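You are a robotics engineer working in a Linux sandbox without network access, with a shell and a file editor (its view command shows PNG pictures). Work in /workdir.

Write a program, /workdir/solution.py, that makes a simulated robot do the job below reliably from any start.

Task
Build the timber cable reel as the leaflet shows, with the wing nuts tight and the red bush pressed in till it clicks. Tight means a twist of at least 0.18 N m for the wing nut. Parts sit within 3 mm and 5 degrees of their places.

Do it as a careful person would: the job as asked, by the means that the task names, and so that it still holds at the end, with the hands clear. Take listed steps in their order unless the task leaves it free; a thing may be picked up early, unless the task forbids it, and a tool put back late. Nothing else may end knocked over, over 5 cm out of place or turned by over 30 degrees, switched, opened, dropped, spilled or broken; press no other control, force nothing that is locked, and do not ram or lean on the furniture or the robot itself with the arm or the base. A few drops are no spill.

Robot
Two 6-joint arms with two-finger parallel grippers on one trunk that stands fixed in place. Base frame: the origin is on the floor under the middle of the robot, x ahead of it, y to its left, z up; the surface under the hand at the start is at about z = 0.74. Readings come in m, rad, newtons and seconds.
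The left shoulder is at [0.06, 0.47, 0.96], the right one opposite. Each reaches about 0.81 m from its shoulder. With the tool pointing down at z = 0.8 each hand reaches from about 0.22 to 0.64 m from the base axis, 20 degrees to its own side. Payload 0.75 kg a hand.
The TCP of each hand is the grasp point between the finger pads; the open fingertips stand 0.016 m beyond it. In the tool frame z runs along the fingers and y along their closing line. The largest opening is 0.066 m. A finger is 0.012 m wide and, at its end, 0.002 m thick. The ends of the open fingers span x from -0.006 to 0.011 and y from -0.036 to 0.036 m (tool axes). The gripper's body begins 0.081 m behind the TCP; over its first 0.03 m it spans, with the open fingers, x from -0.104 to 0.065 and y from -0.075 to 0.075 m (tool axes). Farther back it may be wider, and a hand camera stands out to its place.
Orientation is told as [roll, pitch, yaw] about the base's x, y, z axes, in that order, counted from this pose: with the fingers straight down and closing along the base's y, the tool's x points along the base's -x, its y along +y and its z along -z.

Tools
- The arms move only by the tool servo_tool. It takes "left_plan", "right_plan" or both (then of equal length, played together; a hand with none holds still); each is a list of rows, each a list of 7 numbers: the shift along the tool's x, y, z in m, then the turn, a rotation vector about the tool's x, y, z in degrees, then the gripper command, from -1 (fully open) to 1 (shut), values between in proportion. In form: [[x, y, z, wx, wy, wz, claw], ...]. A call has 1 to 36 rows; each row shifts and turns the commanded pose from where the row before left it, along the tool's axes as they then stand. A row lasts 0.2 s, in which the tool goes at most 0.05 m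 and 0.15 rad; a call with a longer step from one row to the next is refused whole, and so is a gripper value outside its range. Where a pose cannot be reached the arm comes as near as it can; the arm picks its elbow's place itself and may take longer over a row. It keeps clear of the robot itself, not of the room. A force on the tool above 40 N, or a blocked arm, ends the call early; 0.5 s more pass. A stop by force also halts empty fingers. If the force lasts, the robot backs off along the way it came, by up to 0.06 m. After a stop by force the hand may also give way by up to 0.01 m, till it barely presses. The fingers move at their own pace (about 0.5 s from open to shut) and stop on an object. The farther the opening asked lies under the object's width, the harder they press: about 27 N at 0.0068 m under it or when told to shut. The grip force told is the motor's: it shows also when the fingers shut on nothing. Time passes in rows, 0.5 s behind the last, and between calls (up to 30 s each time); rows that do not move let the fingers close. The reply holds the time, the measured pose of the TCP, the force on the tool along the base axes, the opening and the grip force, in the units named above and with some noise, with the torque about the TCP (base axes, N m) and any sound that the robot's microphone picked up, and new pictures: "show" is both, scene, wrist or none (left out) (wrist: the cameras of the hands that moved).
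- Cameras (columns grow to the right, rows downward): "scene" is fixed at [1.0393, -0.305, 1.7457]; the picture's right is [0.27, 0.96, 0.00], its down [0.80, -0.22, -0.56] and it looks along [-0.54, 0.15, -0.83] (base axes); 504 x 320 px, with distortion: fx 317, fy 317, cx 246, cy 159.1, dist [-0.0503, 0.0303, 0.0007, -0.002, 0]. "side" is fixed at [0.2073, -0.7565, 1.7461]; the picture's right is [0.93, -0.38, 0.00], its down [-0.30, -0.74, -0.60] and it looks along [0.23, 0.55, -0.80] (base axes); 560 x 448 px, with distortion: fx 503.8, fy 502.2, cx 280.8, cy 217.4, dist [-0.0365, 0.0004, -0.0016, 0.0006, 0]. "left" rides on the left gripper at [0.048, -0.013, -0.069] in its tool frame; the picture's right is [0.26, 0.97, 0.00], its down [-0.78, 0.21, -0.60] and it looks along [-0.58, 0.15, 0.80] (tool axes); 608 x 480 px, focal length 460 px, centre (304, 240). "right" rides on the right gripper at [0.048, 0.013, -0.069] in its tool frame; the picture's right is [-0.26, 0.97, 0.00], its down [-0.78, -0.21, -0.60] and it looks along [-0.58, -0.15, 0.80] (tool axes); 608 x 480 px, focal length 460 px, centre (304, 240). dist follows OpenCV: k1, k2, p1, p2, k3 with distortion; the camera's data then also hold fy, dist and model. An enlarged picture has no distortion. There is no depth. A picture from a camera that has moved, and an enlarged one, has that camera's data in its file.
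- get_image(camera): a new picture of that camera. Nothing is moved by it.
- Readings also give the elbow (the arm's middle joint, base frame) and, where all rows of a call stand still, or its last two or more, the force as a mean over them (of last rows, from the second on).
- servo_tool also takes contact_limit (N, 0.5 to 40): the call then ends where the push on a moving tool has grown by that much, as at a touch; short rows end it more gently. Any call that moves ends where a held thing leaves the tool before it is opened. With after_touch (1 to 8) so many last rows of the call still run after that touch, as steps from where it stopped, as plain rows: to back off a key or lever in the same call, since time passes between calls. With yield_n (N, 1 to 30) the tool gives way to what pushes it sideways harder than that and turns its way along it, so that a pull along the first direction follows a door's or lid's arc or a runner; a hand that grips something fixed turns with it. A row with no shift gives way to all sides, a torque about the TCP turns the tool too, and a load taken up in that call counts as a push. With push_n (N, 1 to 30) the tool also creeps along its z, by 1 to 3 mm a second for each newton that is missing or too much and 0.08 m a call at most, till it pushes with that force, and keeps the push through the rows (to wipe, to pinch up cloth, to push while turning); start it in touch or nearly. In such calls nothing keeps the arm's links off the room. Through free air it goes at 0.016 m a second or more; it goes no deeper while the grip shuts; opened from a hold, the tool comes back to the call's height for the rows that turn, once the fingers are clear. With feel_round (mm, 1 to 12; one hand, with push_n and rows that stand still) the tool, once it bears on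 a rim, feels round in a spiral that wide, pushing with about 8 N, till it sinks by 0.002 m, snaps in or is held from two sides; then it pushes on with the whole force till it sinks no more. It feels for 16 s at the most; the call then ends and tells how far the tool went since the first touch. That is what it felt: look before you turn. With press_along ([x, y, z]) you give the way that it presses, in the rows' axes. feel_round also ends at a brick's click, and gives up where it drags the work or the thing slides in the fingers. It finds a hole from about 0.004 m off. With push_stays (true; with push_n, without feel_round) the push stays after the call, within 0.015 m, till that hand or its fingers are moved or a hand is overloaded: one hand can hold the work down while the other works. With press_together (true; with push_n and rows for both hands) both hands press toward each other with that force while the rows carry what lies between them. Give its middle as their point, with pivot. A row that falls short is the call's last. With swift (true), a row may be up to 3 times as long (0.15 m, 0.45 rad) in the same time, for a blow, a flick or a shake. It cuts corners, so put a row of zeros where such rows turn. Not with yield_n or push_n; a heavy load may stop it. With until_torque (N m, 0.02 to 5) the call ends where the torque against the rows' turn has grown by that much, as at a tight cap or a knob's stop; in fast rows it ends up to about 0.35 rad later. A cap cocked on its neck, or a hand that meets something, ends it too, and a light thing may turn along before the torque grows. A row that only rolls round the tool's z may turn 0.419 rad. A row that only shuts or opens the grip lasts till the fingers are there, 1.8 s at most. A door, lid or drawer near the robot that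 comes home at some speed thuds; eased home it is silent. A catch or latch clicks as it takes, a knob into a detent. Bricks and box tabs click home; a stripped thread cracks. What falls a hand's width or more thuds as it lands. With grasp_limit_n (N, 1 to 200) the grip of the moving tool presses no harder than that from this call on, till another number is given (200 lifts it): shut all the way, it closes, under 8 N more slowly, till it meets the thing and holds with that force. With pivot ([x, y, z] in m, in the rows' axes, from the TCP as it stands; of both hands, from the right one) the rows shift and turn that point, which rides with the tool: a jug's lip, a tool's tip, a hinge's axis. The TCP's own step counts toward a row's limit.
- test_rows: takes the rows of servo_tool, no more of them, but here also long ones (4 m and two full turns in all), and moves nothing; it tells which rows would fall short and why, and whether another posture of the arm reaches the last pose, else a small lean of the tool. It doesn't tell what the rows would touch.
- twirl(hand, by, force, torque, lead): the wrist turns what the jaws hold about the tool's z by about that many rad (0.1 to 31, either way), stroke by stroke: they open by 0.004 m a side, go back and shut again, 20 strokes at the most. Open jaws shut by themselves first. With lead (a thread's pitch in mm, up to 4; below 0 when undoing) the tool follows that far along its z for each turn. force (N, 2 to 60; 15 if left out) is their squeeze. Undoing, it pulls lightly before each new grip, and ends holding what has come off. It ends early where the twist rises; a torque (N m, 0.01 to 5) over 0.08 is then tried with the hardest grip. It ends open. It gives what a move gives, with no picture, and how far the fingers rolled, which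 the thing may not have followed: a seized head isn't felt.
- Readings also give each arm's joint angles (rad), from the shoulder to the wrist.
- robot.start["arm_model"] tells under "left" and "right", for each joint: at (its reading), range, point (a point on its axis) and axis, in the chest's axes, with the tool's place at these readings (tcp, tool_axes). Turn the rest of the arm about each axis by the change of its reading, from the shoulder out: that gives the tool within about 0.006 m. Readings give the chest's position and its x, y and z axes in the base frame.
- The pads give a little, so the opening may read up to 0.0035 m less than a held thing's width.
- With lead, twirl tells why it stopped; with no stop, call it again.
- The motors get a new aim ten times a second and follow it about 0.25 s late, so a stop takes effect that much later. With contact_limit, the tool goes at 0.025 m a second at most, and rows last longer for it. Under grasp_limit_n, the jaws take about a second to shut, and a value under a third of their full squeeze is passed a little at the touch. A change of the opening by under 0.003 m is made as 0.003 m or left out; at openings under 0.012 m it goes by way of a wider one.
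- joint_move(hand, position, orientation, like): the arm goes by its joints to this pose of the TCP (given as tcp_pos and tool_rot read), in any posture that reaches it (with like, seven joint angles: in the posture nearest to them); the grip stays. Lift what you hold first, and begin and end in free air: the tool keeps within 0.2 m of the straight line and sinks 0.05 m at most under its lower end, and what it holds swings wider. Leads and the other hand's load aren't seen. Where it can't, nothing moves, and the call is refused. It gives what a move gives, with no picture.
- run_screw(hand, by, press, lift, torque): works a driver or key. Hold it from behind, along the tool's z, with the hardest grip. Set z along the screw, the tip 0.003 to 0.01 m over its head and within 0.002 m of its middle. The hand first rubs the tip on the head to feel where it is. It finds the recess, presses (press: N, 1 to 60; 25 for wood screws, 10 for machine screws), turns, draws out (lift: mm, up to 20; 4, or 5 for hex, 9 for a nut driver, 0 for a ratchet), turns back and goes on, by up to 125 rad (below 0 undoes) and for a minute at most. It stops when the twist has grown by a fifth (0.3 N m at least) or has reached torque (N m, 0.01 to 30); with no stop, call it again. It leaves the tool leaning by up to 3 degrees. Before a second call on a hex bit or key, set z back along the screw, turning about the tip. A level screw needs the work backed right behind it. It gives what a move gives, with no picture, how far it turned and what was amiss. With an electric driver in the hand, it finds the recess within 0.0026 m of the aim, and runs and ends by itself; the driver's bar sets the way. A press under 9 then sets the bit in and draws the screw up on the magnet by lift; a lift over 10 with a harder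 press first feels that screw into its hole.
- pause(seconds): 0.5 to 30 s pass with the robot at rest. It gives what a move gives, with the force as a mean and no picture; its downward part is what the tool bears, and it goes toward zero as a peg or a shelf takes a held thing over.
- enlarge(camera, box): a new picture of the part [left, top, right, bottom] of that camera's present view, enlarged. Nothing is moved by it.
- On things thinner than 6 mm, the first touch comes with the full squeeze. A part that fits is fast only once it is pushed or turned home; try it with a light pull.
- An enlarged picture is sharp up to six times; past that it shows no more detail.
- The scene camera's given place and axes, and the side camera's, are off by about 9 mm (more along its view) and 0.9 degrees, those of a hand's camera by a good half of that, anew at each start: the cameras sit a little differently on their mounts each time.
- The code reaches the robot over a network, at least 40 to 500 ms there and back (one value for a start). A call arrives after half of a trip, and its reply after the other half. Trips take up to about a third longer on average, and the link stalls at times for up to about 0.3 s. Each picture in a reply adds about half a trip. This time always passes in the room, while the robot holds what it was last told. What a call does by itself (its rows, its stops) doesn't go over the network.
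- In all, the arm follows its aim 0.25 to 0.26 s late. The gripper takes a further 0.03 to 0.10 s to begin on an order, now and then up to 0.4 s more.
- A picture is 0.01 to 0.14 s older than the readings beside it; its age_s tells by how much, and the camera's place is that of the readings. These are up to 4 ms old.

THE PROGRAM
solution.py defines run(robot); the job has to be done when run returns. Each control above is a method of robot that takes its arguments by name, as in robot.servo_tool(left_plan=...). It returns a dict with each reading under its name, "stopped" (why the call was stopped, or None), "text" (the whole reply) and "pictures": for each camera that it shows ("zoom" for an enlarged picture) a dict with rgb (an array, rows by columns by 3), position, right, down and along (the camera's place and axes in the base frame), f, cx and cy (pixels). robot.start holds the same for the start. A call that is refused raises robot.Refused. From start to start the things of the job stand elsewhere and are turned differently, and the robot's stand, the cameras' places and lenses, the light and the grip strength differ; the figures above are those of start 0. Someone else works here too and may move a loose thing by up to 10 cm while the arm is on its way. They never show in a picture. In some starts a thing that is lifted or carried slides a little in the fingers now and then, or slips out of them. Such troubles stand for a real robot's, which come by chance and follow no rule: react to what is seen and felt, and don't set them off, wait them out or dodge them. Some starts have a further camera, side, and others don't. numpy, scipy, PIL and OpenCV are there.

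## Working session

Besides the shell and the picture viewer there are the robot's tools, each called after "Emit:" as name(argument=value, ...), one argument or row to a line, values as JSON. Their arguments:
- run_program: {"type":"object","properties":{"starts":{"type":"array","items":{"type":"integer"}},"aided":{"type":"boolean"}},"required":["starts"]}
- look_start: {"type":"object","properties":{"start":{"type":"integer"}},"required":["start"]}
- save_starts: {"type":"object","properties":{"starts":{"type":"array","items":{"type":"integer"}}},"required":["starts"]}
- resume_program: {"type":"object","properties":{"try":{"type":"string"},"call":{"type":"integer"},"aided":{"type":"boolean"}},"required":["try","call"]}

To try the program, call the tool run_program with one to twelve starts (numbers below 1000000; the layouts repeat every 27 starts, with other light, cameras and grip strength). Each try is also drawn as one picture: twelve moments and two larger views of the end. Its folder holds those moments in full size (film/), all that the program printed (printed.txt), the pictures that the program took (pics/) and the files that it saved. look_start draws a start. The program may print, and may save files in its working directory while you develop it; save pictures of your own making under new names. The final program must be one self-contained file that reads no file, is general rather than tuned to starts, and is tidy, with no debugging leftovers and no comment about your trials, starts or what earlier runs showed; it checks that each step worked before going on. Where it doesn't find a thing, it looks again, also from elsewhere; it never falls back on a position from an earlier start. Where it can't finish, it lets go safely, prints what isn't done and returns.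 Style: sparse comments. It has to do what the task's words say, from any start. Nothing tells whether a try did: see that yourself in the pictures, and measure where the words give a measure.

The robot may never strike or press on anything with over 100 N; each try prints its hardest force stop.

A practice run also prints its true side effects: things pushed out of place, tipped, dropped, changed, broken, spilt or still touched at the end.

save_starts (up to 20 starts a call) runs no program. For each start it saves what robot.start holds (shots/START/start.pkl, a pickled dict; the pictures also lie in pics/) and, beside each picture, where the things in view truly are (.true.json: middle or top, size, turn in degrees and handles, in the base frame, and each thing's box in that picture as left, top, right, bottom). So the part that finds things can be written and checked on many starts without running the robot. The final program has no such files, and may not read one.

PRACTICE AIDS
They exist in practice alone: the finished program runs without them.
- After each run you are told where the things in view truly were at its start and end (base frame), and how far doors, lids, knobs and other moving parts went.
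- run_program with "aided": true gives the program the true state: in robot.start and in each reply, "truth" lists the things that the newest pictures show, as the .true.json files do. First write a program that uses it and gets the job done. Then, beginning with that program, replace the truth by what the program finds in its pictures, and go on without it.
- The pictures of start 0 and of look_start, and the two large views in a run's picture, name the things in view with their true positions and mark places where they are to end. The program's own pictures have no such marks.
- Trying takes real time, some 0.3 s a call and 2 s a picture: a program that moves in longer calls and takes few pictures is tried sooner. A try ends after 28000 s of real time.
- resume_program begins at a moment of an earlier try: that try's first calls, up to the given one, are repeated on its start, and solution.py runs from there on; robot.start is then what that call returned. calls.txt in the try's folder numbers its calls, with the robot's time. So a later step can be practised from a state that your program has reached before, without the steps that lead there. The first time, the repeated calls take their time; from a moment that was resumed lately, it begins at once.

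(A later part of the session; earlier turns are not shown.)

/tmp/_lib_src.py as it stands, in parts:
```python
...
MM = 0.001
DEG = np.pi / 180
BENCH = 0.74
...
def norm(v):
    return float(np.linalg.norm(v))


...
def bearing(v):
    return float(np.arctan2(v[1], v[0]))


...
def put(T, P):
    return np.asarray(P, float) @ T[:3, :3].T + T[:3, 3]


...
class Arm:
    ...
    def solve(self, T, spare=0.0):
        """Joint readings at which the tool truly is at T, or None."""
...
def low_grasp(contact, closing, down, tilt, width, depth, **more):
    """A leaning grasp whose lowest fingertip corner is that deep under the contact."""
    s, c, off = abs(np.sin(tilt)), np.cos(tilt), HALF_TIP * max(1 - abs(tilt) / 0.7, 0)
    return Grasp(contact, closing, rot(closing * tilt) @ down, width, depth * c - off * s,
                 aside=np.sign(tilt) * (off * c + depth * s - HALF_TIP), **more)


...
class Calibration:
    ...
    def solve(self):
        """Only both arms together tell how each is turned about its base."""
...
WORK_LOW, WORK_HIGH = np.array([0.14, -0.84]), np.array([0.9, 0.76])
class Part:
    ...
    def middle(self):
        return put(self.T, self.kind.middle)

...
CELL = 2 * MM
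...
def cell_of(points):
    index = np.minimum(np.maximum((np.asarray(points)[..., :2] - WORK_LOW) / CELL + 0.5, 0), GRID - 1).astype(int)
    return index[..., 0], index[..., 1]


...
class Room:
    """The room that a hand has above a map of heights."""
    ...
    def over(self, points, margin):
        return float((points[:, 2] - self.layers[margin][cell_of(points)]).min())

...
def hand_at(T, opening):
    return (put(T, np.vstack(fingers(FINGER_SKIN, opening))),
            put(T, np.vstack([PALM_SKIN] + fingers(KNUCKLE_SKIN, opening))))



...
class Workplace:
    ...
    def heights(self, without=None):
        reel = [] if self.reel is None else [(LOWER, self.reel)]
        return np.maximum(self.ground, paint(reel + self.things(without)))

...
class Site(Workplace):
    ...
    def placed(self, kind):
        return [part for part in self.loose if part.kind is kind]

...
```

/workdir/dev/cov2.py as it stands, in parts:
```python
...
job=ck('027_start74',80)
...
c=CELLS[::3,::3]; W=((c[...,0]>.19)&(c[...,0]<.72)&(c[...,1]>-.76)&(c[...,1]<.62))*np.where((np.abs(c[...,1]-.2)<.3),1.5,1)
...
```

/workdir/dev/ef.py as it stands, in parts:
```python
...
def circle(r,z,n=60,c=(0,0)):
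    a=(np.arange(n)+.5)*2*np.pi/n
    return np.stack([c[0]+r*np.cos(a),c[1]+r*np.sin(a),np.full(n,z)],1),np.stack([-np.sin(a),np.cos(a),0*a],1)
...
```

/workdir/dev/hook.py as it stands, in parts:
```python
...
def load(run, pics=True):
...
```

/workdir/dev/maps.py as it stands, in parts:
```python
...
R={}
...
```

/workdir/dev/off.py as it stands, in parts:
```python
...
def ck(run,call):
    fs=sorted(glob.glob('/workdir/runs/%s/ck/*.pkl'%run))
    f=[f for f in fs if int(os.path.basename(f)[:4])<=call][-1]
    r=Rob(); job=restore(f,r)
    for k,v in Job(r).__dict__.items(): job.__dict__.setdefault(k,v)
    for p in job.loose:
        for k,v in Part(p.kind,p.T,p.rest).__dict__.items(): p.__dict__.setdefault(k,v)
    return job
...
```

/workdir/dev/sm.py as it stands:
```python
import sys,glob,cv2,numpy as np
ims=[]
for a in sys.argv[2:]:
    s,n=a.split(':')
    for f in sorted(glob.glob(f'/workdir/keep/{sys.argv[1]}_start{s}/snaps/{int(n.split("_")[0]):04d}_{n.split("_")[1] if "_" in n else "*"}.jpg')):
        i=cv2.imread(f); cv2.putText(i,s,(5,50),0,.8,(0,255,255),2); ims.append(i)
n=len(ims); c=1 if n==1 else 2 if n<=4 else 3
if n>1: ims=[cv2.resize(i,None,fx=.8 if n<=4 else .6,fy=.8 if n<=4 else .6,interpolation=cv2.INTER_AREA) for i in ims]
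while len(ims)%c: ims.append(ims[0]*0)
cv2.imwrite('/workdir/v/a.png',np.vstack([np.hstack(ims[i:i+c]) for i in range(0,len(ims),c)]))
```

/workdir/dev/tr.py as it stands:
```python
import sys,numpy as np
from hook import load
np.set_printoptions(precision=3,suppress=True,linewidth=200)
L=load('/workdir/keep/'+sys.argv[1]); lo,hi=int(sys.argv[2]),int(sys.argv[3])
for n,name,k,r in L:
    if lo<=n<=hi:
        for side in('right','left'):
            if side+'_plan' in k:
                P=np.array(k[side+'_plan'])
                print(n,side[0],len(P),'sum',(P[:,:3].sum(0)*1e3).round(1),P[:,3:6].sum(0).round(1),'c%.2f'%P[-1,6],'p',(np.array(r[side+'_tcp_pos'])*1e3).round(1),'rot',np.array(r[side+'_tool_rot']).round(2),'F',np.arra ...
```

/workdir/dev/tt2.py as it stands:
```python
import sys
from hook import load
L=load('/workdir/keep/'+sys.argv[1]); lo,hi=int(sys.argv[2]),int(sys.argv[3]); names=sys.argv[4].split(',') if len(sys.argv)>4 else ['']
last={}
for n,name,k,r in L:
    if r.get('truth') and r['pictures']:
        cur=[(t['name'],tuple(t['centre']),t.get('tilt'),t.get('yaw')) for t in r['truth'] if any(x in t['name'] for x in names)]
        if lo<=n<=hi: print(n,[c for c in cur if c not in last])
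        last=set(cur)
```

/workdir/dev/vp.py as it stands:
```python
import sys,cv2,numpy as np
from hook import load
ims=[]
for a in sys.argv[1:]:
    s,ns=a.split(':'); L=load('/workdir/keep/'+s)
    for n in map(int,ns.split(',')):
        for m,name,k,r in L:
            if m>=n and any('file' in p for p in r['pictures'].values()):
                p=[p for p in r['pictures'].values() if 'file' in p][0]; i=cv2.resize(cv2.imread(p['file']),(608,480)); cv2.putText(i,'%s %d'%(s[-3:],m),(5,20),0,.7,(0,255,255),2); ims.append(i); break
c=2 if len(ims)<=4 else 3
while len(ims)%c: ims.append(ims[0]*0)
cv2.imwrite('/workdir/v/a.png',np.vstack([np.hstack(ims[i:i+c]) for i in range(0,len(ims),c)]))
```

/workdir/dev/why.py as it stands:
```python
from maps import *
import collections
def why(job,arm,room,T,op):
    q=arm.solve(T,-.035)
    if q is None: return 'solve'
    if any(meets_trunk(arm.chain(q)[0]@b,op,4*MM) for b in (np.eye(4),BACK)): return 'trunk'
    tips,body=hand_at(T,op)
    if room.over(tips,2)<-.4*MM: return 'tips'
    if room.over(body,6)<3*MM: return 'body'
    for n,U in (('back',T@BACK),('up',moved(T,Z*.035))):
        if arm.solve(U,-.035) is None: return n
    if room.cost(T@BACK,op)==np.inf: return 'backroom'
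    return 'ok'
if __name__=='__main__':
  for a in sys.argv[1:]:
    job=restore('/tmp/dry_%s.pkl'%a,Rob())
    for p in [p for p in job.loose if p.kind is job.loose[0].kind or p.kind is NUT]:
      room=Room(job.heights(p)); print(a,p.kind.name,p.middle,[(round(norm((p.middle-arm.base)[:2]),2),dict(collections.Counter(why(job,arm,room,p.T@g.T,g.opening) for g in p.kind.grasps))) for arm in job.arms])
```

View /workdir/v/a.png

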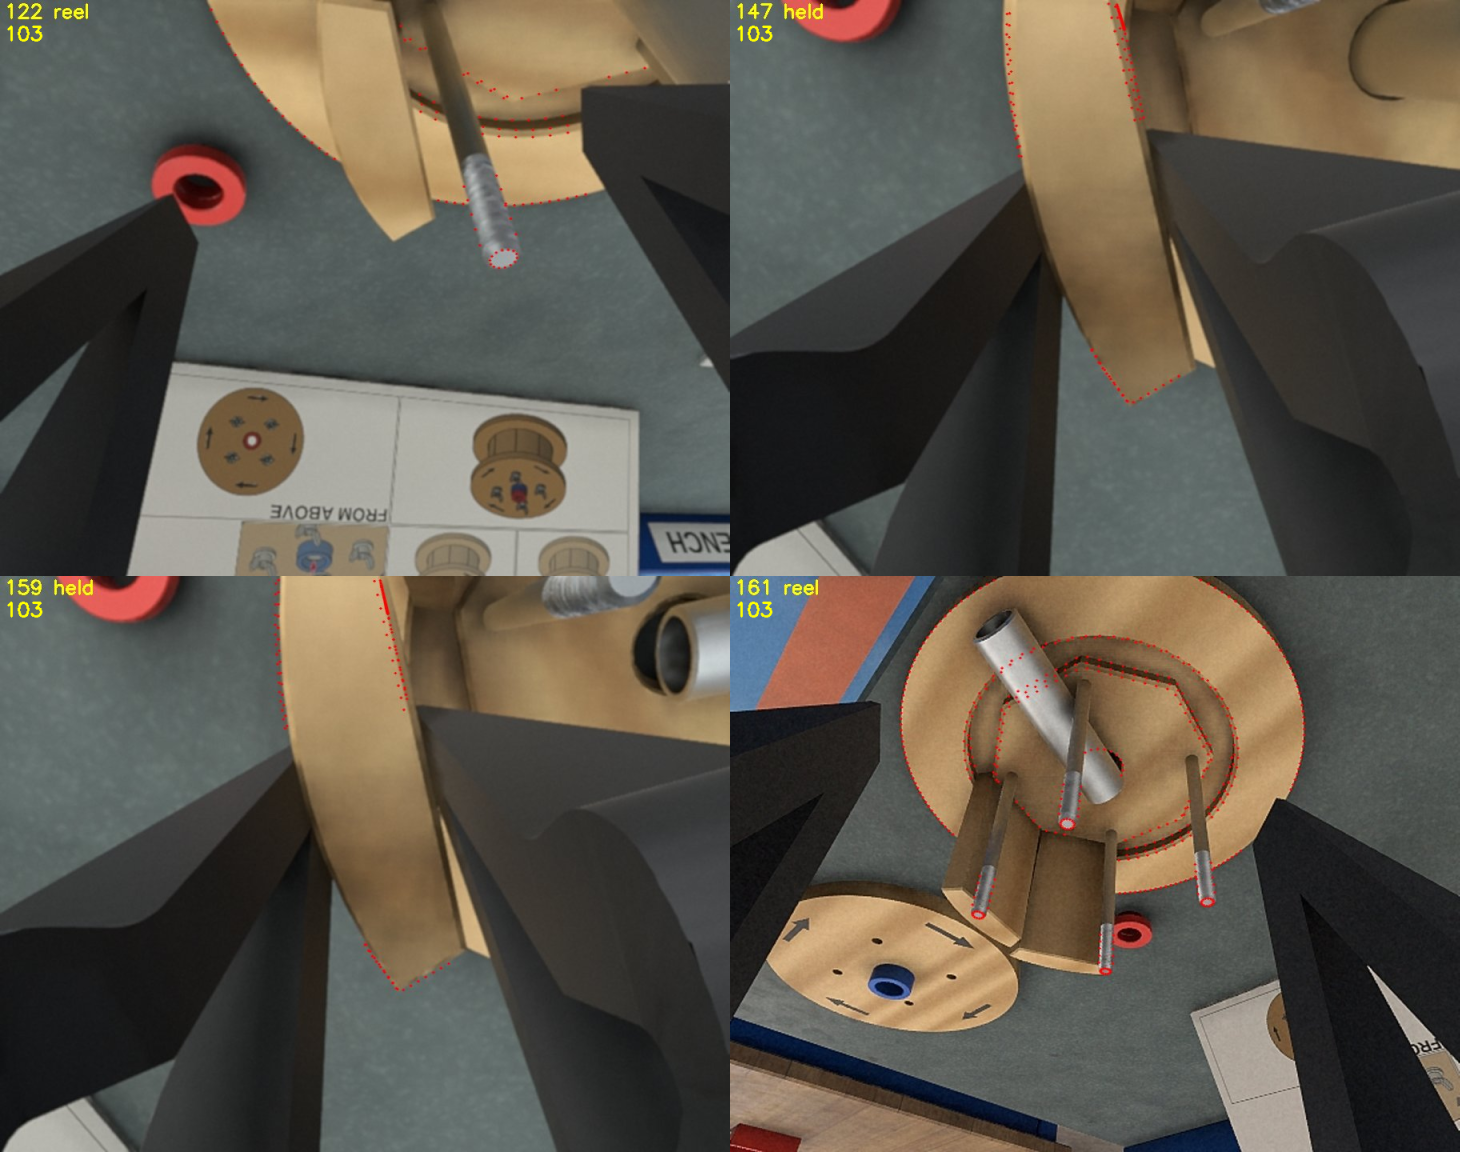

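```bash
cd /workdir/dev; python3 - <<'E'
from hook import load
L=load('/workdir/keep/029_start103')
for n,name,k,r in L:
    if r.get('truth') and r['pictures'] and (60<n<165 or 195<n<400):
        t=[(t['name'],t['centre'],t.get('tilt'),t.get('yaw')) for t in r['truth'] if 'tube' in t['name'] or 'lower' in t['name']]
        if t: print(n,t)
E
sed -n 296,312p ../keep/029_start103/dbg.txt | cut -c1-160; sed -n 328,345p ../keep/029_start103/dbg.txt | cut -c1-160; sed -n 55,85p ../keep/029_start103/dbg.txt | cut -c1-160
```

```text
64 [('lower flange', [0.382, -0.168, 0.803], 0, 96.0), ('spindle tube', [0.382, -0.167, 0.804], 0, -60.0)]
66 [('lower flange', [0.382, -0.168, 0.803], 0, 96.0), ('spindle tube', [0.382, -0.167, 0.804], 0, -60.0)]
75 [('lower flange', [0.382, -0.168, 0.803], 0, 96.0), ('spindle tube', [0.382, -0.167, 0.804], 0, -60.0)]
81 [('lower flange', [0.382, -0.168, 0.803], 0, 96.0), ('spindle tube', [0.382, -0.167, 0.804], 0, -60.0)]
88 [('lower flange', [0.382, -0.168, 0.803], 0, 96.0), ('spindle tube', [0.382, -0.167, 0.804], 0, -60.0)]
94 [('lower flange', [0.382, -0.168, 0.803], 0, 96.0), ('spindle tube', [0.381, -0.168, 0.804], 0, -60.0)]
96 [('lower flange', [0.382, -0.168, 0.803], 0, 96.0), ('spindle tube', [0.381, -0.168, 0.804], 0, -60.0)]
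102 [('lower flange', [0.382, -0.168, 0.803], 0, 96.0), ('spindle tube', [0.381, -0.168, 0.804], 0, -60.0)]
108 [('lower flange', [0.382, -0.168, 0.803], 0, 96.0), ('spindle tube', [0.381, -0.168, 0.804], 0, -60.0)]
113 [('lower flange', [0.382, -0.168, 0.803], 0, 96.0), ('spindle tube', [0.381, -0.168, 0.804], 0, -60.0)]
122 [('lower flange', [0.381, -0.168, 0.803], 0, 96.0), ('spindle tube', [0.381, -0.168, 0.804], 0, -60.0)]
124 [('lower flange', [0.381, -0.168, 0.803], 0, 96.0), ('spindle tube', [0.381, -0.168, 0.804], 0, -60.0)]
132 [('lower flange', [0.381, -0.168, 0.803], 0, 96.0), ('spindle tube', [0.381, -0.168, 0.804], 0, -60.0)]
138 [('lower flange', [0.381, -0.168, 0.803], 0, 96.0), ('spindle tube', [0.381, -0.168, 0.804], 0, -60.0)]
147 [('lower flange', [0.381, -0.168, 0.803], 0, 96.0), ('spindle tube', [0.381, -0.168, 0.804], 0, -60.0)]
159 [('lower flange', [0.382, -0.164, 0.803], 0, 95.0), ('spindle tube', [0.336, -0.146, 0.769], 90, -109.0)]
161 [('lower flange', [0.382, -0.164, 0.803], 0, 95.0), ('spindle tube', [0.336, -0.146, 0.769], 90, -109.0)]
163 [('lower flange', [0.382, -0.164, 0.803], 0, 95.0), ('spindle tube', [0.336, -0.146, 0.769], 90, -109.0)]
202 [('lower flange', [0.382, -0.164, 0.803], 0, 95.0), ('spindle tube', [0.395, -0.689, 0.827], 1, 180.0)]
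211 [('lower flange', [0.382, -0.164, 0.803], 0, 95.0), ('spindle tube', [0.392, -0.691, 0.797], 0, 179.0)]
217 [('lower flange', [0.382, -0.164, 0.803], 0, 95.0), ('spindle tube', [0.381, -0.164, 0.833], 0, 140.0)]
223 [('lower flange', [0.381, -0.165, 0.803], 0, 95.0), ('spindle tube', [0.382, -0.165, 0.804], 0, 140.0)]
224 [('lower flange', [0.381, -0.165, 0.803], 0, 95.0), ('spindle tube', [0.382, -0.165, 0.804], 0, 140.0)]
229 [('lower flange', [0.381, -0.163, 0.803], 0, 95.0), ('spindle tube', [0.381, -0.163, 0.804], 0, 140.0)]
238 [('lower flange', [0.38, -0.163, 0.803], 0, 95.0), ('spindle tube', [0.381, -0.164, 0.804], 0, 140.0)]
239 [('lower flange', [0.38, -0.163, 0.803], 0, 95.0), ('spindle tube', [0.381, -0.164, 0.804], 0, 140.0)]
240 [('lower flange', [0.38, -0.163, 0.803], 0, 95.0), ('spindle tube', [0.381, -0.164, 0.804], 0, 140.0)]
241 [('lower flange', [0.38, -0.163, 0.803], 0, 95.0), ('spindle tube', [0.381, -0.164, 0.804], 0, 140.0)]
242 [('lower flange', [0.38, -0.163, 0.803], 0, 95.0), ('spindle tube', [0.381, -0.164, 0.804], 0, 140.0)]
243 [('lower flange', [0.38, -0.163, 0.803], 0, 95.0), ('spindle tube', [0.381, -0.164, 0.804], 0, 140.0)]
250 [('lower flange', [0.38, -0.163, 0.803], 0, 95.0), ('spindle tube', [0.381, -0.164, 0.804], 0, 140.0)]
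262 [('lower flange', [0.377, -0.163, 0.803], 0, 93.0), ('spindle tube', [0.387, -0.144, 0.803], 24, 108.0)]
274 [('lower flange', [0.377, -0.163, 0.803], 0, 93.0), ('spindle tube', [0.387, -0.144, 0.803], 24, 108.0)]
276 [('lower flange', [0.377, -0.163, 0.803], 0, 93.0), ('spindle tube', [0.387, -0.144, 0.803], 24, 108.0)]
282 [('lower flange', [0.377, -0.163, 0.803], 0, 93.0), ('spindle tube', [0.387, -0.144, 0.803], 24, 108.0)]
288 [('lower flange', [0.377, -0.163, 0.803], 0, 93.0), ('spindle tube', [0.387, -0.144, 0.803], 24, 108.0)]
297 [('lower flange', [0.377, -0.163, 0.803], 0, 93.0), ('spindle tube', [0.387, -0.144, 0.803], 24, 108.0)]
304 [('lower flange', [0.376, -0.163, 0.803], 0, 93.0), ('spindle tube', [0.386, -0.144, 0.803], 24, 109.0)]
306 [('lower flange', [0.376, -0.163, 0.803], 0, 93.0), ('spindle tube', [0.386, -0.144, 0.803], 24, 109.0)]
314 [('lower flange', [0.376, -0.163, 0.803], 0, 93.0), ('spindle tube', [0.386, -0.144, 0.803], 24, 109.0)]
320 [('lower flange', [0.376, -0.163, 0.803], 0, 93.0), ('spindle tube', [0.386, -0.144, 0.803], 24, 109.0)]
328 [('lower flange', [0.376, -0.163, 0.803], 0, 93.0), ('spindle tube', [0.386, -0.144, 0.803], 24, 109.0)]
330 [('lower flange', [0.376, -0.163, 0.803], 0, 93.0), ('spindle tube', [0.386, -0.144, 0.803], 24, 109.0)]
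332 [('lower flange', [0.376, -0.163, 0.803], 0, 93.0), ('spindle tube', [0.386, -0.144, 0.803], 24, 109.0)]
334 [('lower flange', [0.376, -0.163, 0.803], 0, 93.0), ('spindle tube', [0.386, -0.144, 0.803], 24, 109.0)]
336 [('lower flange', [0.376, -0.163, 0.803], 0, 93.0), ('spindle tube', [0.386, -0.144, 0.803], 24, 109.0)]
341 [('lower flange', [0.376, -0.163, 0.803], 0, 93.0), ('spindle tube', [0.386, -0.144, 0.803], 24, 109.0)]
347 [('lower flange', [0.376, -0.163, 0.803], 0, 93.0), ('spindle tube', [0.386, -0.144, 0.803], 24, 109.0)]
355 [('lower flange', [0.376, -0.163, 0.803], 0, 93.0), ('spindle tube', [0.386, -0.145, 0.803], 24, 109.0)]
357 [('lower flange', [0.376, -0.163, 0.803], 0, 93.0), ('spindle tube', [0.386, -0.145, 0.803], 24, 109.0)]
359 [('lower flange', [0.376, -0.163, 0.803], 0, 93.0), ('spindle tube', [0.386, -0.145, 0.803], 24, 109.0)]
364 [('lower flange', [0.376, -0.163, 0.803], 0, 93.0), ('spindle tube', [0.386, -0.145, 0.803], 24, 109.0)]
365 [('lower flange', [0.376, -0.163, 0.803], 0, 93.0), ('spindle tube', [0.386, -0.145, 0.803], 24, 109.0)]
366 [('lower flange', [0.376, -0.163, 0.803], 0, 93.0), ('spindle tube', [0.386, -0.145, 0.803], 24, 109.0)]
367 [('lower flange', [0.376, -0.163, 0.803], 0, 93.0), ('spindle tube', [0.386, -0.145, 0.803], 24, 109.0)]
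368 [('lower flange', [0.376, -0.163, 0.803], 0, 93.0), ('spindle tube', [0.386, -0.145, 0.803], 24, 109.0)]
369 [('lower flange', [0.376, -0.163, 0.803], 0, 93.0), ('spindle tube', [0.386, -0.145, 0.803], 24, 109.0)]
370 [('lower flange', [0.376, -0.163, 0.803], 0, 93.0), ('spindle tube', [0.386, -0.145, 0.803], 24, 109.0)]
371 [('lower flange', [0.376, -0.163, 0.803], 0, 93.0), ('spindle tube', [0.386, -0.145, 0.803], 24, 109.0)]
372 [('lower flange', [0.376, -0.163, 0.803], 0, 93.0), ('spindle tube', [0.386, -0.145, 0.803], 24, 109.0)]
373 [('lower flange', [0.376, -0.163, 0.803], 0, 93.0), ('spindle tube', [0.386, -0.145, 0.803], 24, 109.0)]
374 [('lower flange', [0.376, -0.163, 0.803], 0, 93.0), ('spindle tube', [0.386, -0.145, 0.803], 24, 109.0)]
375 [('lower flange', [0.376, -0.163, 0.803], 0, 93.0), ('spindle tube', [0.386, -0.145, 0.803], 24, 109.0)]
376 [('lower flange', [0.376, -0.163, 0.803], 0, 93.0), ('spindle tube', [0.386, -0.145, 0.803], 24, 109.0)]
384 [('lower flange', [0.376, -0.163, 0.803], 0, 93.0), ('spindle tube', [0.375, -0.163, 0.839], 1, 113.0)]
396 [('lower flange', [0.376, -0.164, 0.803], 0, 93.0), ('spindle tube', [0.376, -0.164, 0.804], 0, 112.0)]
397 [('lower flange', [0.376, -0.164, 0.803], 0, 93.0), ('spindle tube', [0.376, -0.164, 0.804], 0, 112.0)]
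318 838 fetch stave 0.62
318 838 pick right stave [315.9  11.5 740. ] tilt 15 q [ 1.2  0.9  0.9 -0.2  1.5 -1.1]
320 850   see stave 0.99 82 [ 0.7 -3.   3.6  0.   1.8  8.9]
321 851   settle 0 [ 1.2 -0.7 -0.4  2.2  5.2 -1.9] 0.4
325 856   settle 3 [-0.  -0.9  0.2  3.2 -6.9  2.8] -0.1
326 857   grip 15.2 27.8 [ 0.1  1.  -0.1 -3.2  6.9 -2.8] False 25
328 862   held [0.55, 0.72] 110 [   1.6    0.    -0.4    1.1 -186.2  -11.1]
328 862   reel 0.47 25 [-0.  -0.5  0.3 -0.3 -1.  -6.3]
330 876   reel 0.9 385 [-0.   0.1  0.6 -5.   2.3 -7.3]
332 889   held [0.71, 0.73] 130 [-0.1 -0.  -0.5  1.5  0.2 -1.9]
332 889   reel 0.52 25 [ 0.9 -0.5 -0.3 -0.1  0.2  0.8]
332 889 TROUBLE Moved('the reel was lost from sight')
334 902   reel 0.88 375 [ 0.  -0.   0.4 -3.7  2.3 -1.6]
334 902 set right [ 490. -656.  740.] q [-0.4  0.9  0.9  0.   1.7 -0.1]
336 912   held [0.74, 0.79] 131 [ 0.1  0.  -0.1  0.5 -0.1  2.4]
337 914   settle 0 [-1.1 -1.3 -0.   1.2 -5.2  6.8] 6.5
338 914   touch 2.0 [ 2.   1.2  4.2 -4.6 -2.7 -6.8] [-1.1, 0.0, 14.3]
357 957   reel 0.89 383 [-0.1  0.2  0.5 -3.9  2.   0.1]
357 957 set right [ 538. -616.  740.] q [-0.3  0.9  1.   0.1  1.6  0. ]
359 968   held [0.77, 0.8] 132 [-0.2 -0.   0.4  2.3 -0.  -1.9]
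360 970   settle 0 [-1.4  0.3 -0.   0.1 -4.6  8.2] 5.6
361 970   touch 2.0 [  2.9  -0.7   1.2  -1.9  -8.7 -10. ] [11.2, -4.2, 16.3]
364 978   reel 0.82 385 [ 0.1  0.1 -0.1  2.3  0.5  6.2]
365 980   reel 0.78 364 [-0.1  0.1 -0.   1.9  1.2  2.1]
365 980   see stave 0.81 140 [-0.3 -0.1  2.3 -3.4  1.2 -5.6]
365 980   sits stave [ 0.  -0.3  0.6 -3.4  1.2 -5.6]
365 980   reel 0.78 365 [ 0.   0.  -0.   1.9  1.2 -0.1]
365 980   see tube 0.11 124 [ 0.8 -1.6  5.8  0.7  1.8  0. ]
366 981   reel 0.83 395 [ 0.1  0.1 -0.1  2.8  1.9 31.6]
367 983   reel 0.87 281 [ 0.3  0.1 -0.5  3.8  0.9  0.8]
367 983   see tube 0.17 125 [ 1.1 -1.5 -4.7  2.6  1.7  0. ]
368 987   reel 0.86 352 [ 0.4 -0.3 -0.4  2.7  3.4  1.9]
368 987   see tube 0.34 124 [-0.1 -0.2 -1.9  8.5 20.5  0. ]
369 992   reel 0.84 276 [-0.7  0.4 -0.5  1.   0.5 -1.2]
369 992   see tube 0.18 124 [-3.3  3.7  8.7 -4.5  3.8  0. ]
54 205   grip 25.3 28.2 [-0.3 -0.3  0.8  0.6  0.7 -5.3] False 23
56 211   held [0.7, 0.72] 84 [-0.1 -0.   0.4  4.2  0.   0. ]
56 211   reel 0.86 118 [ 0.3  0.2 -0.3  0.1  2.8  0.6]
59 215   settle 2 [ 0.  -0.1  0.  -3.7  1.3 -2.8] 1.5
60 216   dip 0.0 0.2
61 218   insert True [-0.1  1.3  0.   2.5  1.2 -1.2]
64 222   reel 0.89 280 [-0.1 -0.  -0.5 -0.6  1.6  0.3]
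64 222   see tube 0.91 118 [-0.1  0.5 -0.6  5.6 -1.4 -0. ]
64 222   sits tube [-0.2  0.3 -0.2  5.6 -1.4 -0. ]
64 222 === step 1 cpu 45 pics 44
64 222 fetch stave inf
64 222 shift stave [('right', 4.16), ('left', 1.44)]
64 222 pick left stave [483.9 106.4 746. ] tilt 15 q [-0.8  0.7  1.3  0.2  1.   2.2]
66 235   see stave 1.0 52 [ 1.6 -0.3  1.4 -0.1  1.   9.1]
69 239   settle 2 [-0.2 -1.   1.1  0.6 -0.3 -3.6] -1.1
72 242   settle 2 [-0.6 -0.3  1.6 -3.  -7.4  2.1] -1.5
73 244   grip 15.2 27.7 [ 0.6  0.3 -1.5  3.   7.4 -2.1] False 25
74 245 set left [318.   8. 740.] q [-1.   1.   0.8 -0.2  1.6 -0.5]
75 252   held [0.76, 0.87] 170 [-0.7  0.2 -0.8 -5.4  1.3  1.6]
76 254   settle 0 [ 0.9  1.3 -0.  -2.8  0.7  8.2] 5.4
77 255   touch 2.0 [ 0.2 -1.5  2.5 -6.5 -3.3 -6.1] [-4.6, 8.6, 11.6]
79 258 === step 1 cpu 47 pics 46
79 258 fetch stave 0.38
79 258 pick right stave [318.4   6.3 740. ] tilt 15 q [ 1.2  0.8  1.  -0.2  1.3 -1.3]
81 270   see stave 0.99 81 [ 1.2 -3.1  3.3 -5.   5.   9.2]
82 271   settle 0 [ 0.6 -1.2 -0.6 -2.7  3.2 -2.8] 0.6
84 274   settle 1 [-0.8  0.3  0.8  1.5 -0.7  2. ] -0.8
85 275   grip 15.2 28.1 [ 0.8 -0.3 -0.8 -1.5  0.7 -2. ] False 25
88 286   held [0.73, 0.73] 118 [ 0.  -0.5 -0.1  2.9 -0.4  3.6]
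88 286   reel 0.93 41 [-0.  -0.2 -0.2  2.   0.7  1.5]
89 288   settle 0 [ 0.2 -0.1  0.  -4.9  0.7  4.8] 5.7
```

```bash
cd /workdir/dev; python3 tr.py 029_start103 243 263; awk '$1>=240 && $1<=262' ../keep/029_start103/dbg.txt | cut -c1-160; python3 tt2.py 029_start103 240 263 stave | cut -c1-300;  python3 sm.py 029 103:250_held 103:250_reel 103:262_reel 103:262_see
```

```text
243 r 14 sum [-333.4 -283.2  -28.1] [  3.    0.2 -20.3] c-0.10 p [ 552.3 -621.4  884.7] rot [ 0.05  0.26 -0.33] F [-17.   6.  -0.] w36.0 t695.1  
244 r 2 sum [-5.   0.3 25.9] [0.1 0.6 0.3] c-0.10 p [ 552.8 -621.6  862.3] rot [ 0.05  0.27 -0.33] F [1. 1. 3.] w36.0 t696.6  
245 r 4 sum [1.2 0.9 8.9] [-0.  -1.8  0.1] c-0.10 p [ 547.6 -617.5  835.5] rot [ 0.05  0.27 -0.33] F [18. -6. -3.] w36.0 t698.3  
246 r 1 sum [-0.9 -0.4 -7.7] [ 0.2 -0.3 -0.1] c-0.10 p [ 548.8 -617.6  842.6] rot [ 0.05  0.27 -0.33] F [-2.  1. -3.] w36.0 t699.3  
247 r 1 sum [ 1.7 -1.4  7.7] [0.3 0.6 0.1] c-0.10 p [ 547.5 -618.6  838. ] rot [ 0.04  0.27 -0.34] F [16. -6. -2.] w36.0 t700.4  
248 r 2 sum [0. 0. 0.] [0. 0. 0.] c1.00 p [ 547.1 -619.1  838.2] rot [ 0.04  0.27 -0.34] F [11. -3.  0.] w15.4 t701.8  
249 r 4 sum [  6.4   1.5 -37.3] [-0.  -1.1 -0.3] c1.00 p [ 546.3 -619.1  868. ] rot [ 0.04  0.26 -0.33] F [ 0. -1. -6.] w15.4 t703.4  
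250 r 22 sum [-84.2 442.9  14.8] [ 17.7   2.8 -84.8] c1.00 p [ 462.8 -182.1  867.9] rot [0.04 0.24 1.18] F [1. 1. 2.] w15.2 t708.6  
251 r 3 sum [-0.2 15.5 14.9] [-0.4 -0.3  0.6] c1.00 p [ 453.2 -186.2  855. ] rot [0.03 0.24 1.16] F [6. 2. 2.] w15.2 t710.3  
252 r 1 sum [-4.3  7.7 -0.8] [ 0.2  0.  -0.7] c1.00 p [ 444.  -174.5  854.1] rot [0.03 0.24 1.18] F [-2. -1.  2.] w15.2 t711.3  
253 r 1 sum [ 3.2 -5.5  0.6] [-0.2 -0.   0.4] c1.00 p [ 444.  -174.7  853.2] rot [0.04 0.24 1.19] F [-0.  0.  3.] w15.2 t712.4  
254 r 1 sum [ 3.3 -5.6  0.6] [-0.2 -0.   1. ] c1.00 p [ 444.4 -175.7  853.2] rot [0.04 0.23 1.18] F [-5. -2.  2.] w15.2 t713.4  
255 r 1 sum [ 0.4 -7.  -3.6] [ 0.2 -0.7  0.8] c1.00 p [ 445.9 -177.1  852.8] rot [0.05 0.23 1.18] F [-1.  3.  3.] w15.2 t714.4  
256 r 1 sum [ 2.2 -3.9  0.4] [-0.1 -0.   0.5] c1.00 p [ 448.  -179.   852.6] rot [0.05 0.23 1.18] F [4. 7. 4.] w15.4 t715.4  
257 r 1 sum [  4.8   0.4 -10. ] [ 0.7 -0.5  0.3] c1.00 p [ 448.9 -184.4  854.4] rot [0.04 0.23 1.15] F [11. 11. -1.] w15.4 t716.5  
258 r 1 sum [-0.4  1.6 21.4] [-1.1  2.2 -0.2] c1.00 p [ 453.2 -191.3  853.5] rot [0.03 0.24 1.13] F [-7. -5. 11.] w15.2 t717.5  
259 r 1 sum [0.8 2.2 8.8] [-0.7  0.7 -0.1] c1.00 p [ 453.3 -191.3  853.4] rot [0.03 0.24 1.14] F [ 4.  3. 21.] w15.2 t718.5  
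260 r 1 sum [-0.1  0.3  4.2] [-0.2  0.4 -0. ] c1.00 p [ 453.4 -191.3  853.4] rot [0.03 0.24 1.14] F [ 1.  1. 25.] w15.2 t719.5  
261 r 2 sum [  5.9  -9.6 -40.6] [ 2.3 -3.4  0.9] c1.00 p [ 457.8 -199.2  855.5] rot [0.03 0.25 1.13] F [ 5.  3. -4.] w15.2 t720.7  
262 r 3 sum [-12.8   4.6   3. ] [-1.1  1.1 -3.2] c1.00 p [ 460.4 -187.2  864.3] rot [0.04 0.24 1.18] F [-11.  -8.  -1.] w15.2 t722.1  
263 r 4 sum [ 1.5 17.9 11.7] [ 0.1 -0.2  2. ] c1.00 p [ 445.7 -180.4  857.3] rot [0.03 0.23 1.14] F [-1. -0.  2.] w15.2 t724.1  
240 682   reel 0.89 221 [ 0.3  0.4 -0.4  3.9  2.3 -2.3]
240 682   see stave 0.61 119 [  1.2   3.    0.6 -18.  -10.  -26.1]
240 682   sits stave [  0.8   3.9   0.1 -18.  -10.  -26.1]
241 686   reel 0.88 400 [ 0.3  0.2 -0.3  4.4  4.3  3.6]
241 686   see stave 0.38 104 [ -1.6  -2.5   7.1  -2.3  -0.4 -85.2]
242 691   reel 0.92 188 [-0.4  0.  -0.5  2.3  1.5  1.7]
242 691   see stave 0.63 100 [-1.4 -1.6  1.5  8.2  7.  -8.9]
242 691   sits stave [-0.9 -2.3  0.4  8.2  7.  -8.9]
242 691 === step 3 cpu 153 pics 96
242 691 fetch stave 0.54
242 691 pick right stave [ 537.1 -615.8  740. ] tilt 15 q [-0.3  0.9  1.   0.1  1.6  0. ]
243 695   see stave 1.0 56 [ 4.8 -1.8  1.1 -0.2 -0.5  2.2]
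244 697   settle 0 [ 0.5  1.5  0.3 -1.  -2.5  2.9] -0.3
247 700   settle 2 [-0.2  0.3  0.8  7.  -2.6  0.1] -0.8
248 702   grip 15.4 27.8 [ 0.2 -0.3 -0.8 -7.   2.6 -0.1] False 25
250 709   held [0.78, 0.78] 113 [ 0.8 -0.7  0.2  7.3  0.2 -1.8]
250 709   reel 0.85 23 [-0.1 -0.4 -0.5 -0.   0.5 -6.2]
257 716   settle 6 [-0.5  4.4  0.  -2.6  3.7 24.4] 3.4
260 720   dip 8.0 7.5
260 720   insert False [  6.4 -11.4  10.5  -3.9 -11.9 -33.8]
262 722   held [0.78, 0.84] 124 [-0.2  0.2 -0.  -9.6  0.4  2.5]
262 722   reel 0.87 17 [ -3.4   0.4   0.2   1.4  -0.1 -28.1]
240 []
241 []
242 []
243 []
250 [('stave', (0.463, -0.186, 0.82), 1, -17.0)]
262 [('stave', (0.352, -0.23, 0.797), 0, -110.0), ('stave', (0.407, -0.228, 0.797), 0, -65.0), ('stave', (0.461, -0.191, 0.817), 1, -18.0)]
```

```bash
cd /workdir/dev; python3 tr.py 029_start125 354 365;  python3 tt2.py 029_start125 350 372 nut | cut -c1-300; python3 sm.py 029 125:355_see 125:364_see 125:370_closer 125:833_closer; cat w17.py dry.py
```

```text
354 r 3 sum [-0.  0.  0.] [-0.  0. -0.] c-1.00 p [ 404.1 -265.6  886.2] rot [-0.02  0.28  2.11] F [ 3.  1. -3.] w65.9 t762.9  
355 r 23 sum [ -91.5 -145.   150.4] [ 17.7 -42.5  89.4] c-0.08 p [610.8 -54.6 803.1] rot [-0.03 -0.84  0.69] F [-6. -5.  4.] w36.0 t772.1  
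356 r 3 sum [ 5.5  0.1 35.3] [-0.4  0.7 -0.5] c-0.08 p [626.6 -40.  772.9] rot [-0.04 -0.83  0.71] F [-14.  -9.   4.] w36.0 t773.5  
357 r 1 sum [-3.5 -2.2 -0.6] [ 0.1 -0.4  0.2] c-0.08 p [628.1 -37.6 775.8] rot [-0.03 -0.84  0.7 ] F [-13.  -9.   5.] w36.0 t774.5  
358 r 1 sum [ 1.1 -3.1 -0. ] [ 0.2  0.3 -0.1] c-0.08 p [631.1 -41.6 775.8] rot [-0.03 -0.84  0.7 ] F [-5. -5.  3.] w36.0 t775.4  
359 r 2 sum [-0.9  2.7 11.5] [ 0.1 -0.1 -0.2] c-0.08 p [638.6 -36.3 768.5] rot [-0.03 -0.84  0.7 ] F [-15. -10.   5.] w36.0 t776.4  
360 r 1 sum [ 1.7  1.9 -0. ] [-0.6  0.5 -0.3] c-0.08 p [637.1 -34.6 767.5] rot [-0.04 -0.83  0.72] F [-10.  -7.   3.] w36.0 t777.2  
361 r 2 sum [0. 0. 0.] [0. 0. 0.] c1.00 p [634.1 -29.5 769.3] rot [-0.04 -0.83  0.72] F [-5. -4.  4.] w0.0 t778.4  
362 r 3 sum [-12.7   4.6  -5. ] [-0.1 -1.  -0.6] c0.64 p [636.4 -30.1 772.3] rot [-0.05 -0.84  0.73] F [-11. -10.   2.] w12.0 t779.6  
363 r 4 sum [-11.1  -3.6 -50.4] [ 0.2 -0.8 -0.3] c0.64 p [611.3 -47.1 803.7] rot [-0.06 -0.83  0.75] F [14. 11. -7.] w12.0 t781.0  
364 r 2 sum [ 7.8 -5.4 -1.3] [ 0.4 -0.2  2.1] c-0.08 p [608.4 -56.8 799.6] rot [-0.03 -0.84  0.69] F [14. 10. -7.] w36.0 t786.1  
365 r 1 sum [0. 0. 0.] [0. 0. 0.] c-0.08 p [608.4 -56.9 799.8] rot [-0.03 -0.84  0.69] F [14.  9. -7.] w36.0 t787.1  
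354 []
355 []
364 []
365 []
366 []
367 []
368 []
369 []
370 []
371 []
372 []
from why import *
job=ck(R[17],9999)
p=min(job.placed(NUT),key=lambda p:norm(p.middle[:2]-(.632,-.032)))
job.loose=[q for q in job.loose if q.kind is NUT]
room=Room(job.heights(p)); a=job.right
for i,g in enumerate(NUT.grasps):
    T=p.T@g.T; w=why(job,a,room,T,g.opening)
    if w!='solve' or a.solve(T,-.1) is not None:
        tips,body=hand_at(T,g.opening); print(i,g.width,w,a.solve(T,-.2),round(room.over(tips,2)*1e3,1),round(room.over(body,6)*1e3,1),np.degrees(np.arccos(-T[2,2])).round())
L=load('025_start44'); best=[]
for n,name,k,r in L:
    for c,pp in r['pictures'].items():
        if c in('left','right') and 'file' in pp:
            v=View(pic(pp)); u=v.project(p.middle)
            if 60<u[0]<540 and 60<u[1]<330: best.append((norm(v.eye-p.middle),n,v,u))
best.sort(key=first); ims=[]
for d,n,v,u in best[:4]:
    x,y=u.astype(int); ims.append(cv2.resize(np.ascontiguousarray(v.rgb[y-60:y+60,x-60:x+60,::-1]),None,fx=3,fy=3,interpolation=cv2.INTER_CUBIC))
cv2.imwrite('/workdir/v/a.png',np.hstack(ims))
"""Kinematic dry run of the planner over survey checkpoints."""
from maps import *
import off,lib,multiprocessing,traceback
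EV=[]
def _log(*a):
    if a[0] in('pick','set','TROUBLE','fetch','shift','site','drag'): EV.append(a)
lib.log=_log
def follow(s,path,**k):
    path=list(path); s.parked=False
    for q in path:
        if meets_trunk(s.chain(q)[0],s.opening or s._w): EV.append(('TRUNK',s.side,at(s.true(q))*1e3)); break
    if path: s.q=path[-1]
    return True
Arm.follow=follow; Arm.send=lambda s,*a,**k:True; Arm._w=0.007
Arm.width=property(lambda s: s.opening if s.opening>0 else s._w)
Arm.twist=property(lambda s:0.0)
Arm.settle=lambda s,*a,**k:None
def dip(s,point,z,*a): s.q=s.dipped(point,z); return z
Arm.dip=dip
def press(s,goal,*a): s.glide(goal); return 0
Arm.press=press
def td(s,goal,w): s.line_up(goal,PADS); s.q=s.solve(goal,-.06)
Arm.touch_down=td
def roll(s,a,*x,**k): s.q=s.q+ROLL*a; return True
Arm.roll=roll; Arm.look=lambda s:True
_pick=Job.pick
def pick(s,arm,part,grasp): arm._w=grasp.width-1.5*MM; return _pick(s,arm,part,grasp)
Job.pick=pick
_drag=Job.drag
def drag(s,t): s.right._w=.007; return _drag(s,t)
Job.drag=drag
Job.see=lambda s,v,part,*a:part.T
Job.see_reel=lambda s,*a,**k:s.reel
Job.see_held=lambda s,arm,v:(None,None)
Job.confirm=lambda s,*a:None
Job.find_reel=lambda s:s.view_of(s.right,at(s.reel),.36)
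def aside(s,seat):
    if s.view_of(s.left, at(s.reel) + Z * 0.07, 0.36, lean=0.6, beside=True) is None: EV.append(('NOASIDE',))
    return s.reel@seat@inv(s.right.held)
Job.aim_from_aside=aside
def start_nut(s,seat):
    arm=s.right; seats = [moved(seat, Z * THREAD) @ flat(0, 0, 0, turn) for turn in TURNS]
    seat = min(seats, key=lambda seat: abs(arm.unchain(s.reel @ seat @ inv(arm.held))[5] + FIRST_TURN / 2))
    g=s.approach(seat,Z*.025); arm.line_up(g,at(arm.held)); return seat
Job.start_nut=start_nut
def wind(s,nut):
    arm=s.right; nut.T,arm.opening=s.reel@nut.begun,BY_WINGS.opening
    s.go(arm,s.by_wings(nut)@BACK); arm.glide(s.by_wings(nut)); arm.glide(arm.raised(arm.tool@BACK,0)); s.record(nut,moved(nut.begun,-Z*THREAD))
Job.wind=wind
Job.press_home=lambda s,b:s.record(b,b.begun)
def scatter(job,rng,kinds):
    for p in job.loose:
        if p.kind in kinds:
            h=job.heights(p); free=depth_in(job.top&(h==0))
            for _ in range(500):
                if p.kind is NUT: xy=np.array([rng.uniform(.24,.7),rng.uniform(-.5,.45)])
                else: xy=p.middle[:2]+heading(rng.uniform(0,7))[:2]*rng.uniform(.03,.1)
                if free[cell_of(xy)]>(p.rest.extent+2*MM) and min(norm(xy-a.base[:2]) for a in job.arms)<.68 and xy[0]>.23:
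                    p.T=flat(*xy,BENCH,rng.uniform(0,7))@p.rest.T; break
def one(arg):
    l,seed=arg; del EV[:]; job=ck(R[l],9999); t=time.process_time()
    for a in job.arms: a.parked=False
    if seed: scatter(job,np.random.default_rng(seed*100+l),(NUT,BUSH,TUBE) if seed%2==0 else (NUT,))
    err=None
    try:
        for i in range(90):
            if not job.step(): break
        else: raise Trouble('loop')
    except Exception as e:
        err=repr(e) if isinstance(e,Trouble) else traceback.format_exc()
        os.chdir('/tmp'); save(job,'/tmp/dry_%d_%d.pkl'%(l,seed))
    picks=[e for e in EV if e[0]=='pick']
    out='%2d/%d built %2d picks %s cpu %.0f'%(l,seed,len(job.built),' '.join('%s%d'%(k.name[:2],sum(e[2]==k.name for e in picks)) for k in KINDS),time.process_time()-t)
    out+=' '+str([e for e in EV if e[0] in('TRUNK','NOASIDE')][:2] or '')
    if err: out+=' '+err+str([(p.kind.name[:4],np.round(p.middle[:2],3).tolist()) for p in job.loose if p.kind.name in err])
    if os.environ.get('V'): out+='\n'+'\n'.join(' '.join(map(str,e)) for e in EV)
    return out
if __name__=='__main__':
    seeds=[int(s) for s in sys.argv[1].split(',')]; ls=[int(a) for a in sys.argv[2:]] or sorted(R)
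    with multiprocessing.Pool(2) as P:
        for o in P.imap(one,[(l,s) for s in seeds for l in ls]): print(o,flush=True)
```

View /workdir/v/a.png

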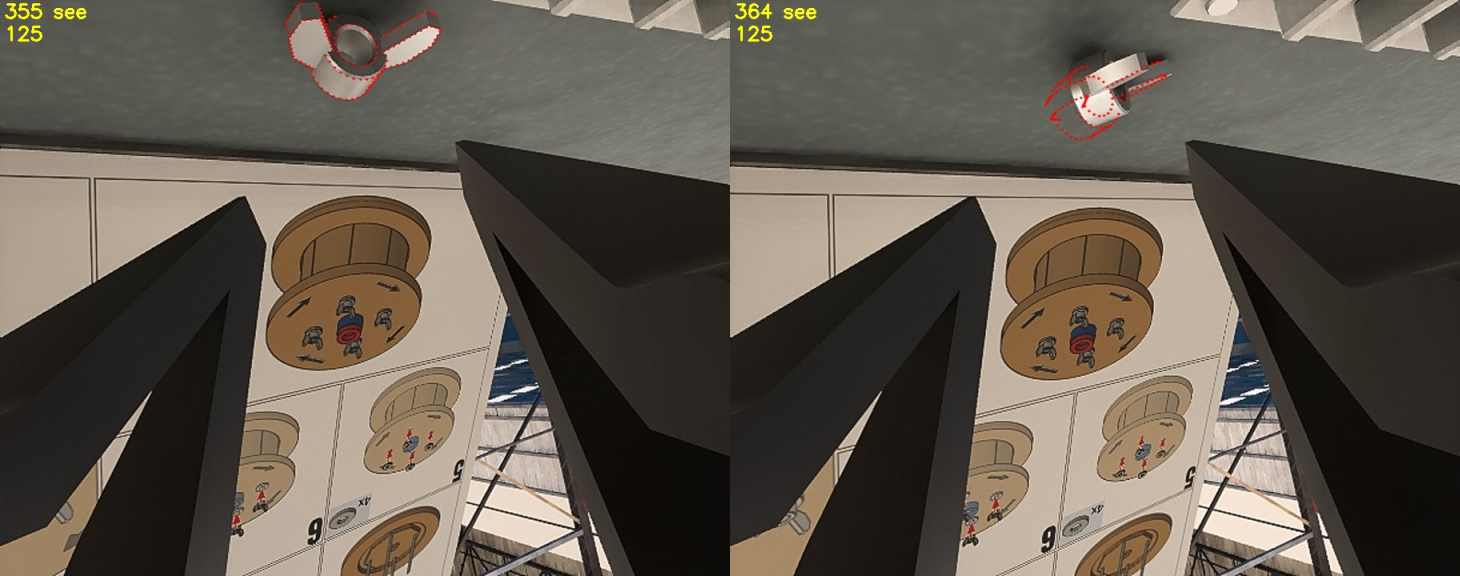

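```bash
cd /workdir/dev; cat maps.py | head -20; cat > w17b.py <<'E'
from why import *
for run,call in (('029_start125',354),(R[17],9999)):
    try: job=ck(run,call)
    except Exception as e: print(run,e); continue
    p=min(job.placed(NUT),key=lambda p:norm(p.middle[:2]-(.632,-.032)))
    job.loose=[q for q in job.loose if q.kind is NUT]
    room=Room(job.heights(p)); a=job.right
    print(run,p.middle*1e3,'axis',np.degrees(bearing(p.T[:3,2])),'radial',np.degrees(bearing(p.middle-a.base)),norm((p.middle-a.base)[:2]),a.base,a.links,a.limits.T, 'x',p.T[:3,0],p.T[:3,1])
    out=np.array([(7.9,0),(14,7),(17,14),(16,20),(12.4,21)]); out=np.vstack([out,out*(-1,1)])
    for th in range(-50,51,8):
        n2=np.array([np.cos(th*DEG),np.sin(th*DEG)]); A=out[(out@n2).argmax()]; B=out[(out@n2).argmin()]; c=(A+B)/2; w=(A-B)@n2
        row=[]
        for depth in (4,3,2):
          for tilt in (43,45,47,49):
            res=[]
            for side in(-1,1):
              for s in(-1,1):
                g=low_grasp(np.array([c[0],0,c[1]])*MM,side*np.array([n2[0],0,n2[1]]),Y,s*tilt*DEG,w*MM,depth*MM,room=5*MM)
                res.append(why(job,a,room,p.T@g.T,g.opening))
            res=[r for r in res if r!='solve']; row.append(res[0][:4] if res else '.')
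        print(th,round(w,1),' '.join('%4s'%r for r in row))
E
python3 w17b.py
```

```text
from off import *
R={}
for f in sorted(glob.glob('/workdir/runs/02[4-6]*/ck/*_survey.pkl')):
    run=f.split('/')[3]; R[int(run.split('start')[1])%27]=run
if __name__=='__main__':
    ims=[]
    for l in [int(a) for a in sys.argv[1:]]:
        job=ck(R[l],9999); im=draw(job,scale=1)[70:,40:-20].copy(); cv2.putText(im,'%d %s'%(l,R[l]),(5,20),0,.6,(255,255,255),1); ims.append(im)
    while len(ims)%2: ims.append(ims[0]*0)
    cv2.imwrite('/workdir/v/a.png',np.vstack([np.hstack(ims[i:i+2]) for i in range(0,len(ims),2)]))
    print(R)
029_start125 [636.55 -39.35 748.  ] axis -176.56054379677917 radial 36.74643411676511 0.7196483397434663 [ 0.06 -0.47  0.96] [0.30582114053806025, 0.3000273487534095, 0.19972603736118136] [[-3.05 -1.82  0.03 -3.05 -1.83 -3.05]
 [ 3.05  1.22  3.11  3.05  2.2   3.05]] x [-0.06  1.    0.  ] [-0. -0. -1.]
-50 30.7    .    .    .    .    .    .    .    .    .    .    .    .
-42 31.1    .    .    .    .    .    .    .    .    .    .    .    .
-34 32.1    .    .    .    .    .    .    .    .    .    .    .    .
-26 32.7    .    .    .    .    .    .    .    .    .    .    .    .
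-18 33.2    .    .    .    .    .    .    .    .    .    .    .    .
-10 33.5    .    .    .    .    .    .    .    .    .    .    .    .
-2 34.0    .    .    .    .    .    .    .    .    .    .    .    .
6 33.8    .    .    .    .    .    .    .    .    .    .    .    .
14 33.5    .    . tips tips    . tips tips tips    .   ok tips tips
22 32.8 tips tips tips tips tips tips tips tips body body body body
30 32.5 tips tips tips tips tips tips tips tips body body body body
38 31.6 tips tips tips tips tips tips tips tips body body body body
46 31.0    .    . tips tips    .    . tips tips    .    . body body
025_start44 [632.05 -31.87 748.  ] axis -177.1454759757901 radial 37.44179344473964 0.7204960846406788 [ 0.06 -0.47  0.96] [0.30583940230127316, 0.2999820827982898, 0.19972964226674014] [[-3.05 -1.82  0.03 -3.05 -1.83 -3.05]
 [ 3.05  1.22  3.11  3.05  2.2   3.05]] x [-0.05  1.    0.  ] [-0. -0. -1.]
-50 30.7    .    .    .    .    .    .    .    .    .    .    .    .
-42 31.1    .    .    .    .    .    .    .    .    .    .    .    .
-34 32.1    .    .    .    .    .    .    .    .    .    .    .    .
-26 32.7    .    .    .    .    .    .    .    .    .    .    .    .
-18 33.2    .    .    .    .    .    .    .    .    .    .    .    .
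-10 33.5    .    .    .    .    .    .    .    .    .    .    .    .
-2 34.0    .    .    .    .    .    .    .    .    .    .    .    .
6 33.8    .    .    .    .    .    .    .    .    .    .    .    .
14 33.5    .    .    . tips    .    . tips tips    .    . tips tips
22 32.8 tips tips tips tips tips tips tips tips tips tips tips tips
30 32.5 tips tips tips tips tips tips tips tips tips tips tips tips
38 31.6 tips tips tips tips tips tips tips tips body body body body
46 31.0    .    . tips tips    .    . tips tips    .    . body body
```

```bash
cd /workdir/dev; cat > w17c.py <<'E'
from why import *
job=ck('029_start125',354)
p=min(job.placed(NUT),key=lambda p:norm(p.middle[:2]-(.632,-.032)))
h=job.heights(p); room=Room(h); a=job.right
S=8
c=cell_of(p.middle); r=60
sub=h[c[0]-r:c[0]+r,c[1]-r:c[1]+r]
im=cv2.applyColorMap(np.clip(np.sqrt(sub/0.06)*255,0,255).astype(np.uint8),cv2.COLORMAP_BONE)
im=cv2.resize(im,None,fx=S,fy=S,interpolation=cv2.INTER_NEAREST)
def px(P): 
    u=((P[...,:2]-WORK_LOW)/CELL+.5-(np.array(c)-r))*S
    return u[...,::-1].astype(np.int32)
for hull in NUT.shape.hulls: cv2.polylines(im,[cv2.convexHull(px(put(p.T,hull)))],True,(0,255,255),1)
out=np.array([(7.9,0),(14,7),(17,14),(16,20),(12.4,21)]); out=np.vstack([out,out*(-1,1)])
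for th,col in ((22,(0,0,255)),):
    n2=np.array([np.cos(th*DEG),np.sin(th*DEG)]); A=out[(out@n2).argmax()]; B=out[(out@n2).argmin()]; cc=(A+B)/2; w=(A-B)@n2
    for side in(-1,1):
      for s in(-1,1):
        g=low_grasp(np.array([cc[0],0,cc[1]])*MM,side*np.array([n2[0],0,n2[1]]),Y,s*45*DEG,w*MM,4*MM,room=5*MM)
        T=p.T@g.T
        if a.solve(T,-.035) is not None:
            tips,body=hand_at(T,g.opening)
            for P in (tips,body):
                for u,z in zip(px(P),P[:,2]-BENCH):
                    if z<0.03: cv2.circle(im,tuple(int(x) for x in u),3,(0,int(min(z/0.02,1)*255),255),-1)
            print(room.over(tips,2),room.over(body,6))
cv2.imwrite('/workdir/v/a.png',im[::-1,::-1])
E
python3 w17c.py; python3 vp.py 029_start125:366,368,370,833 >/dev/null; cp ../v/a.png ../v/b.png; python3 w17c.py
```

```text
-0.0020353376960845493 -0.011646419429688692
-0.0019292716789065523 0.02415254326381655
-0.0020353376960845493 -0.011646419429688692
-0.0019292716789065523 0.02415254326381655
```

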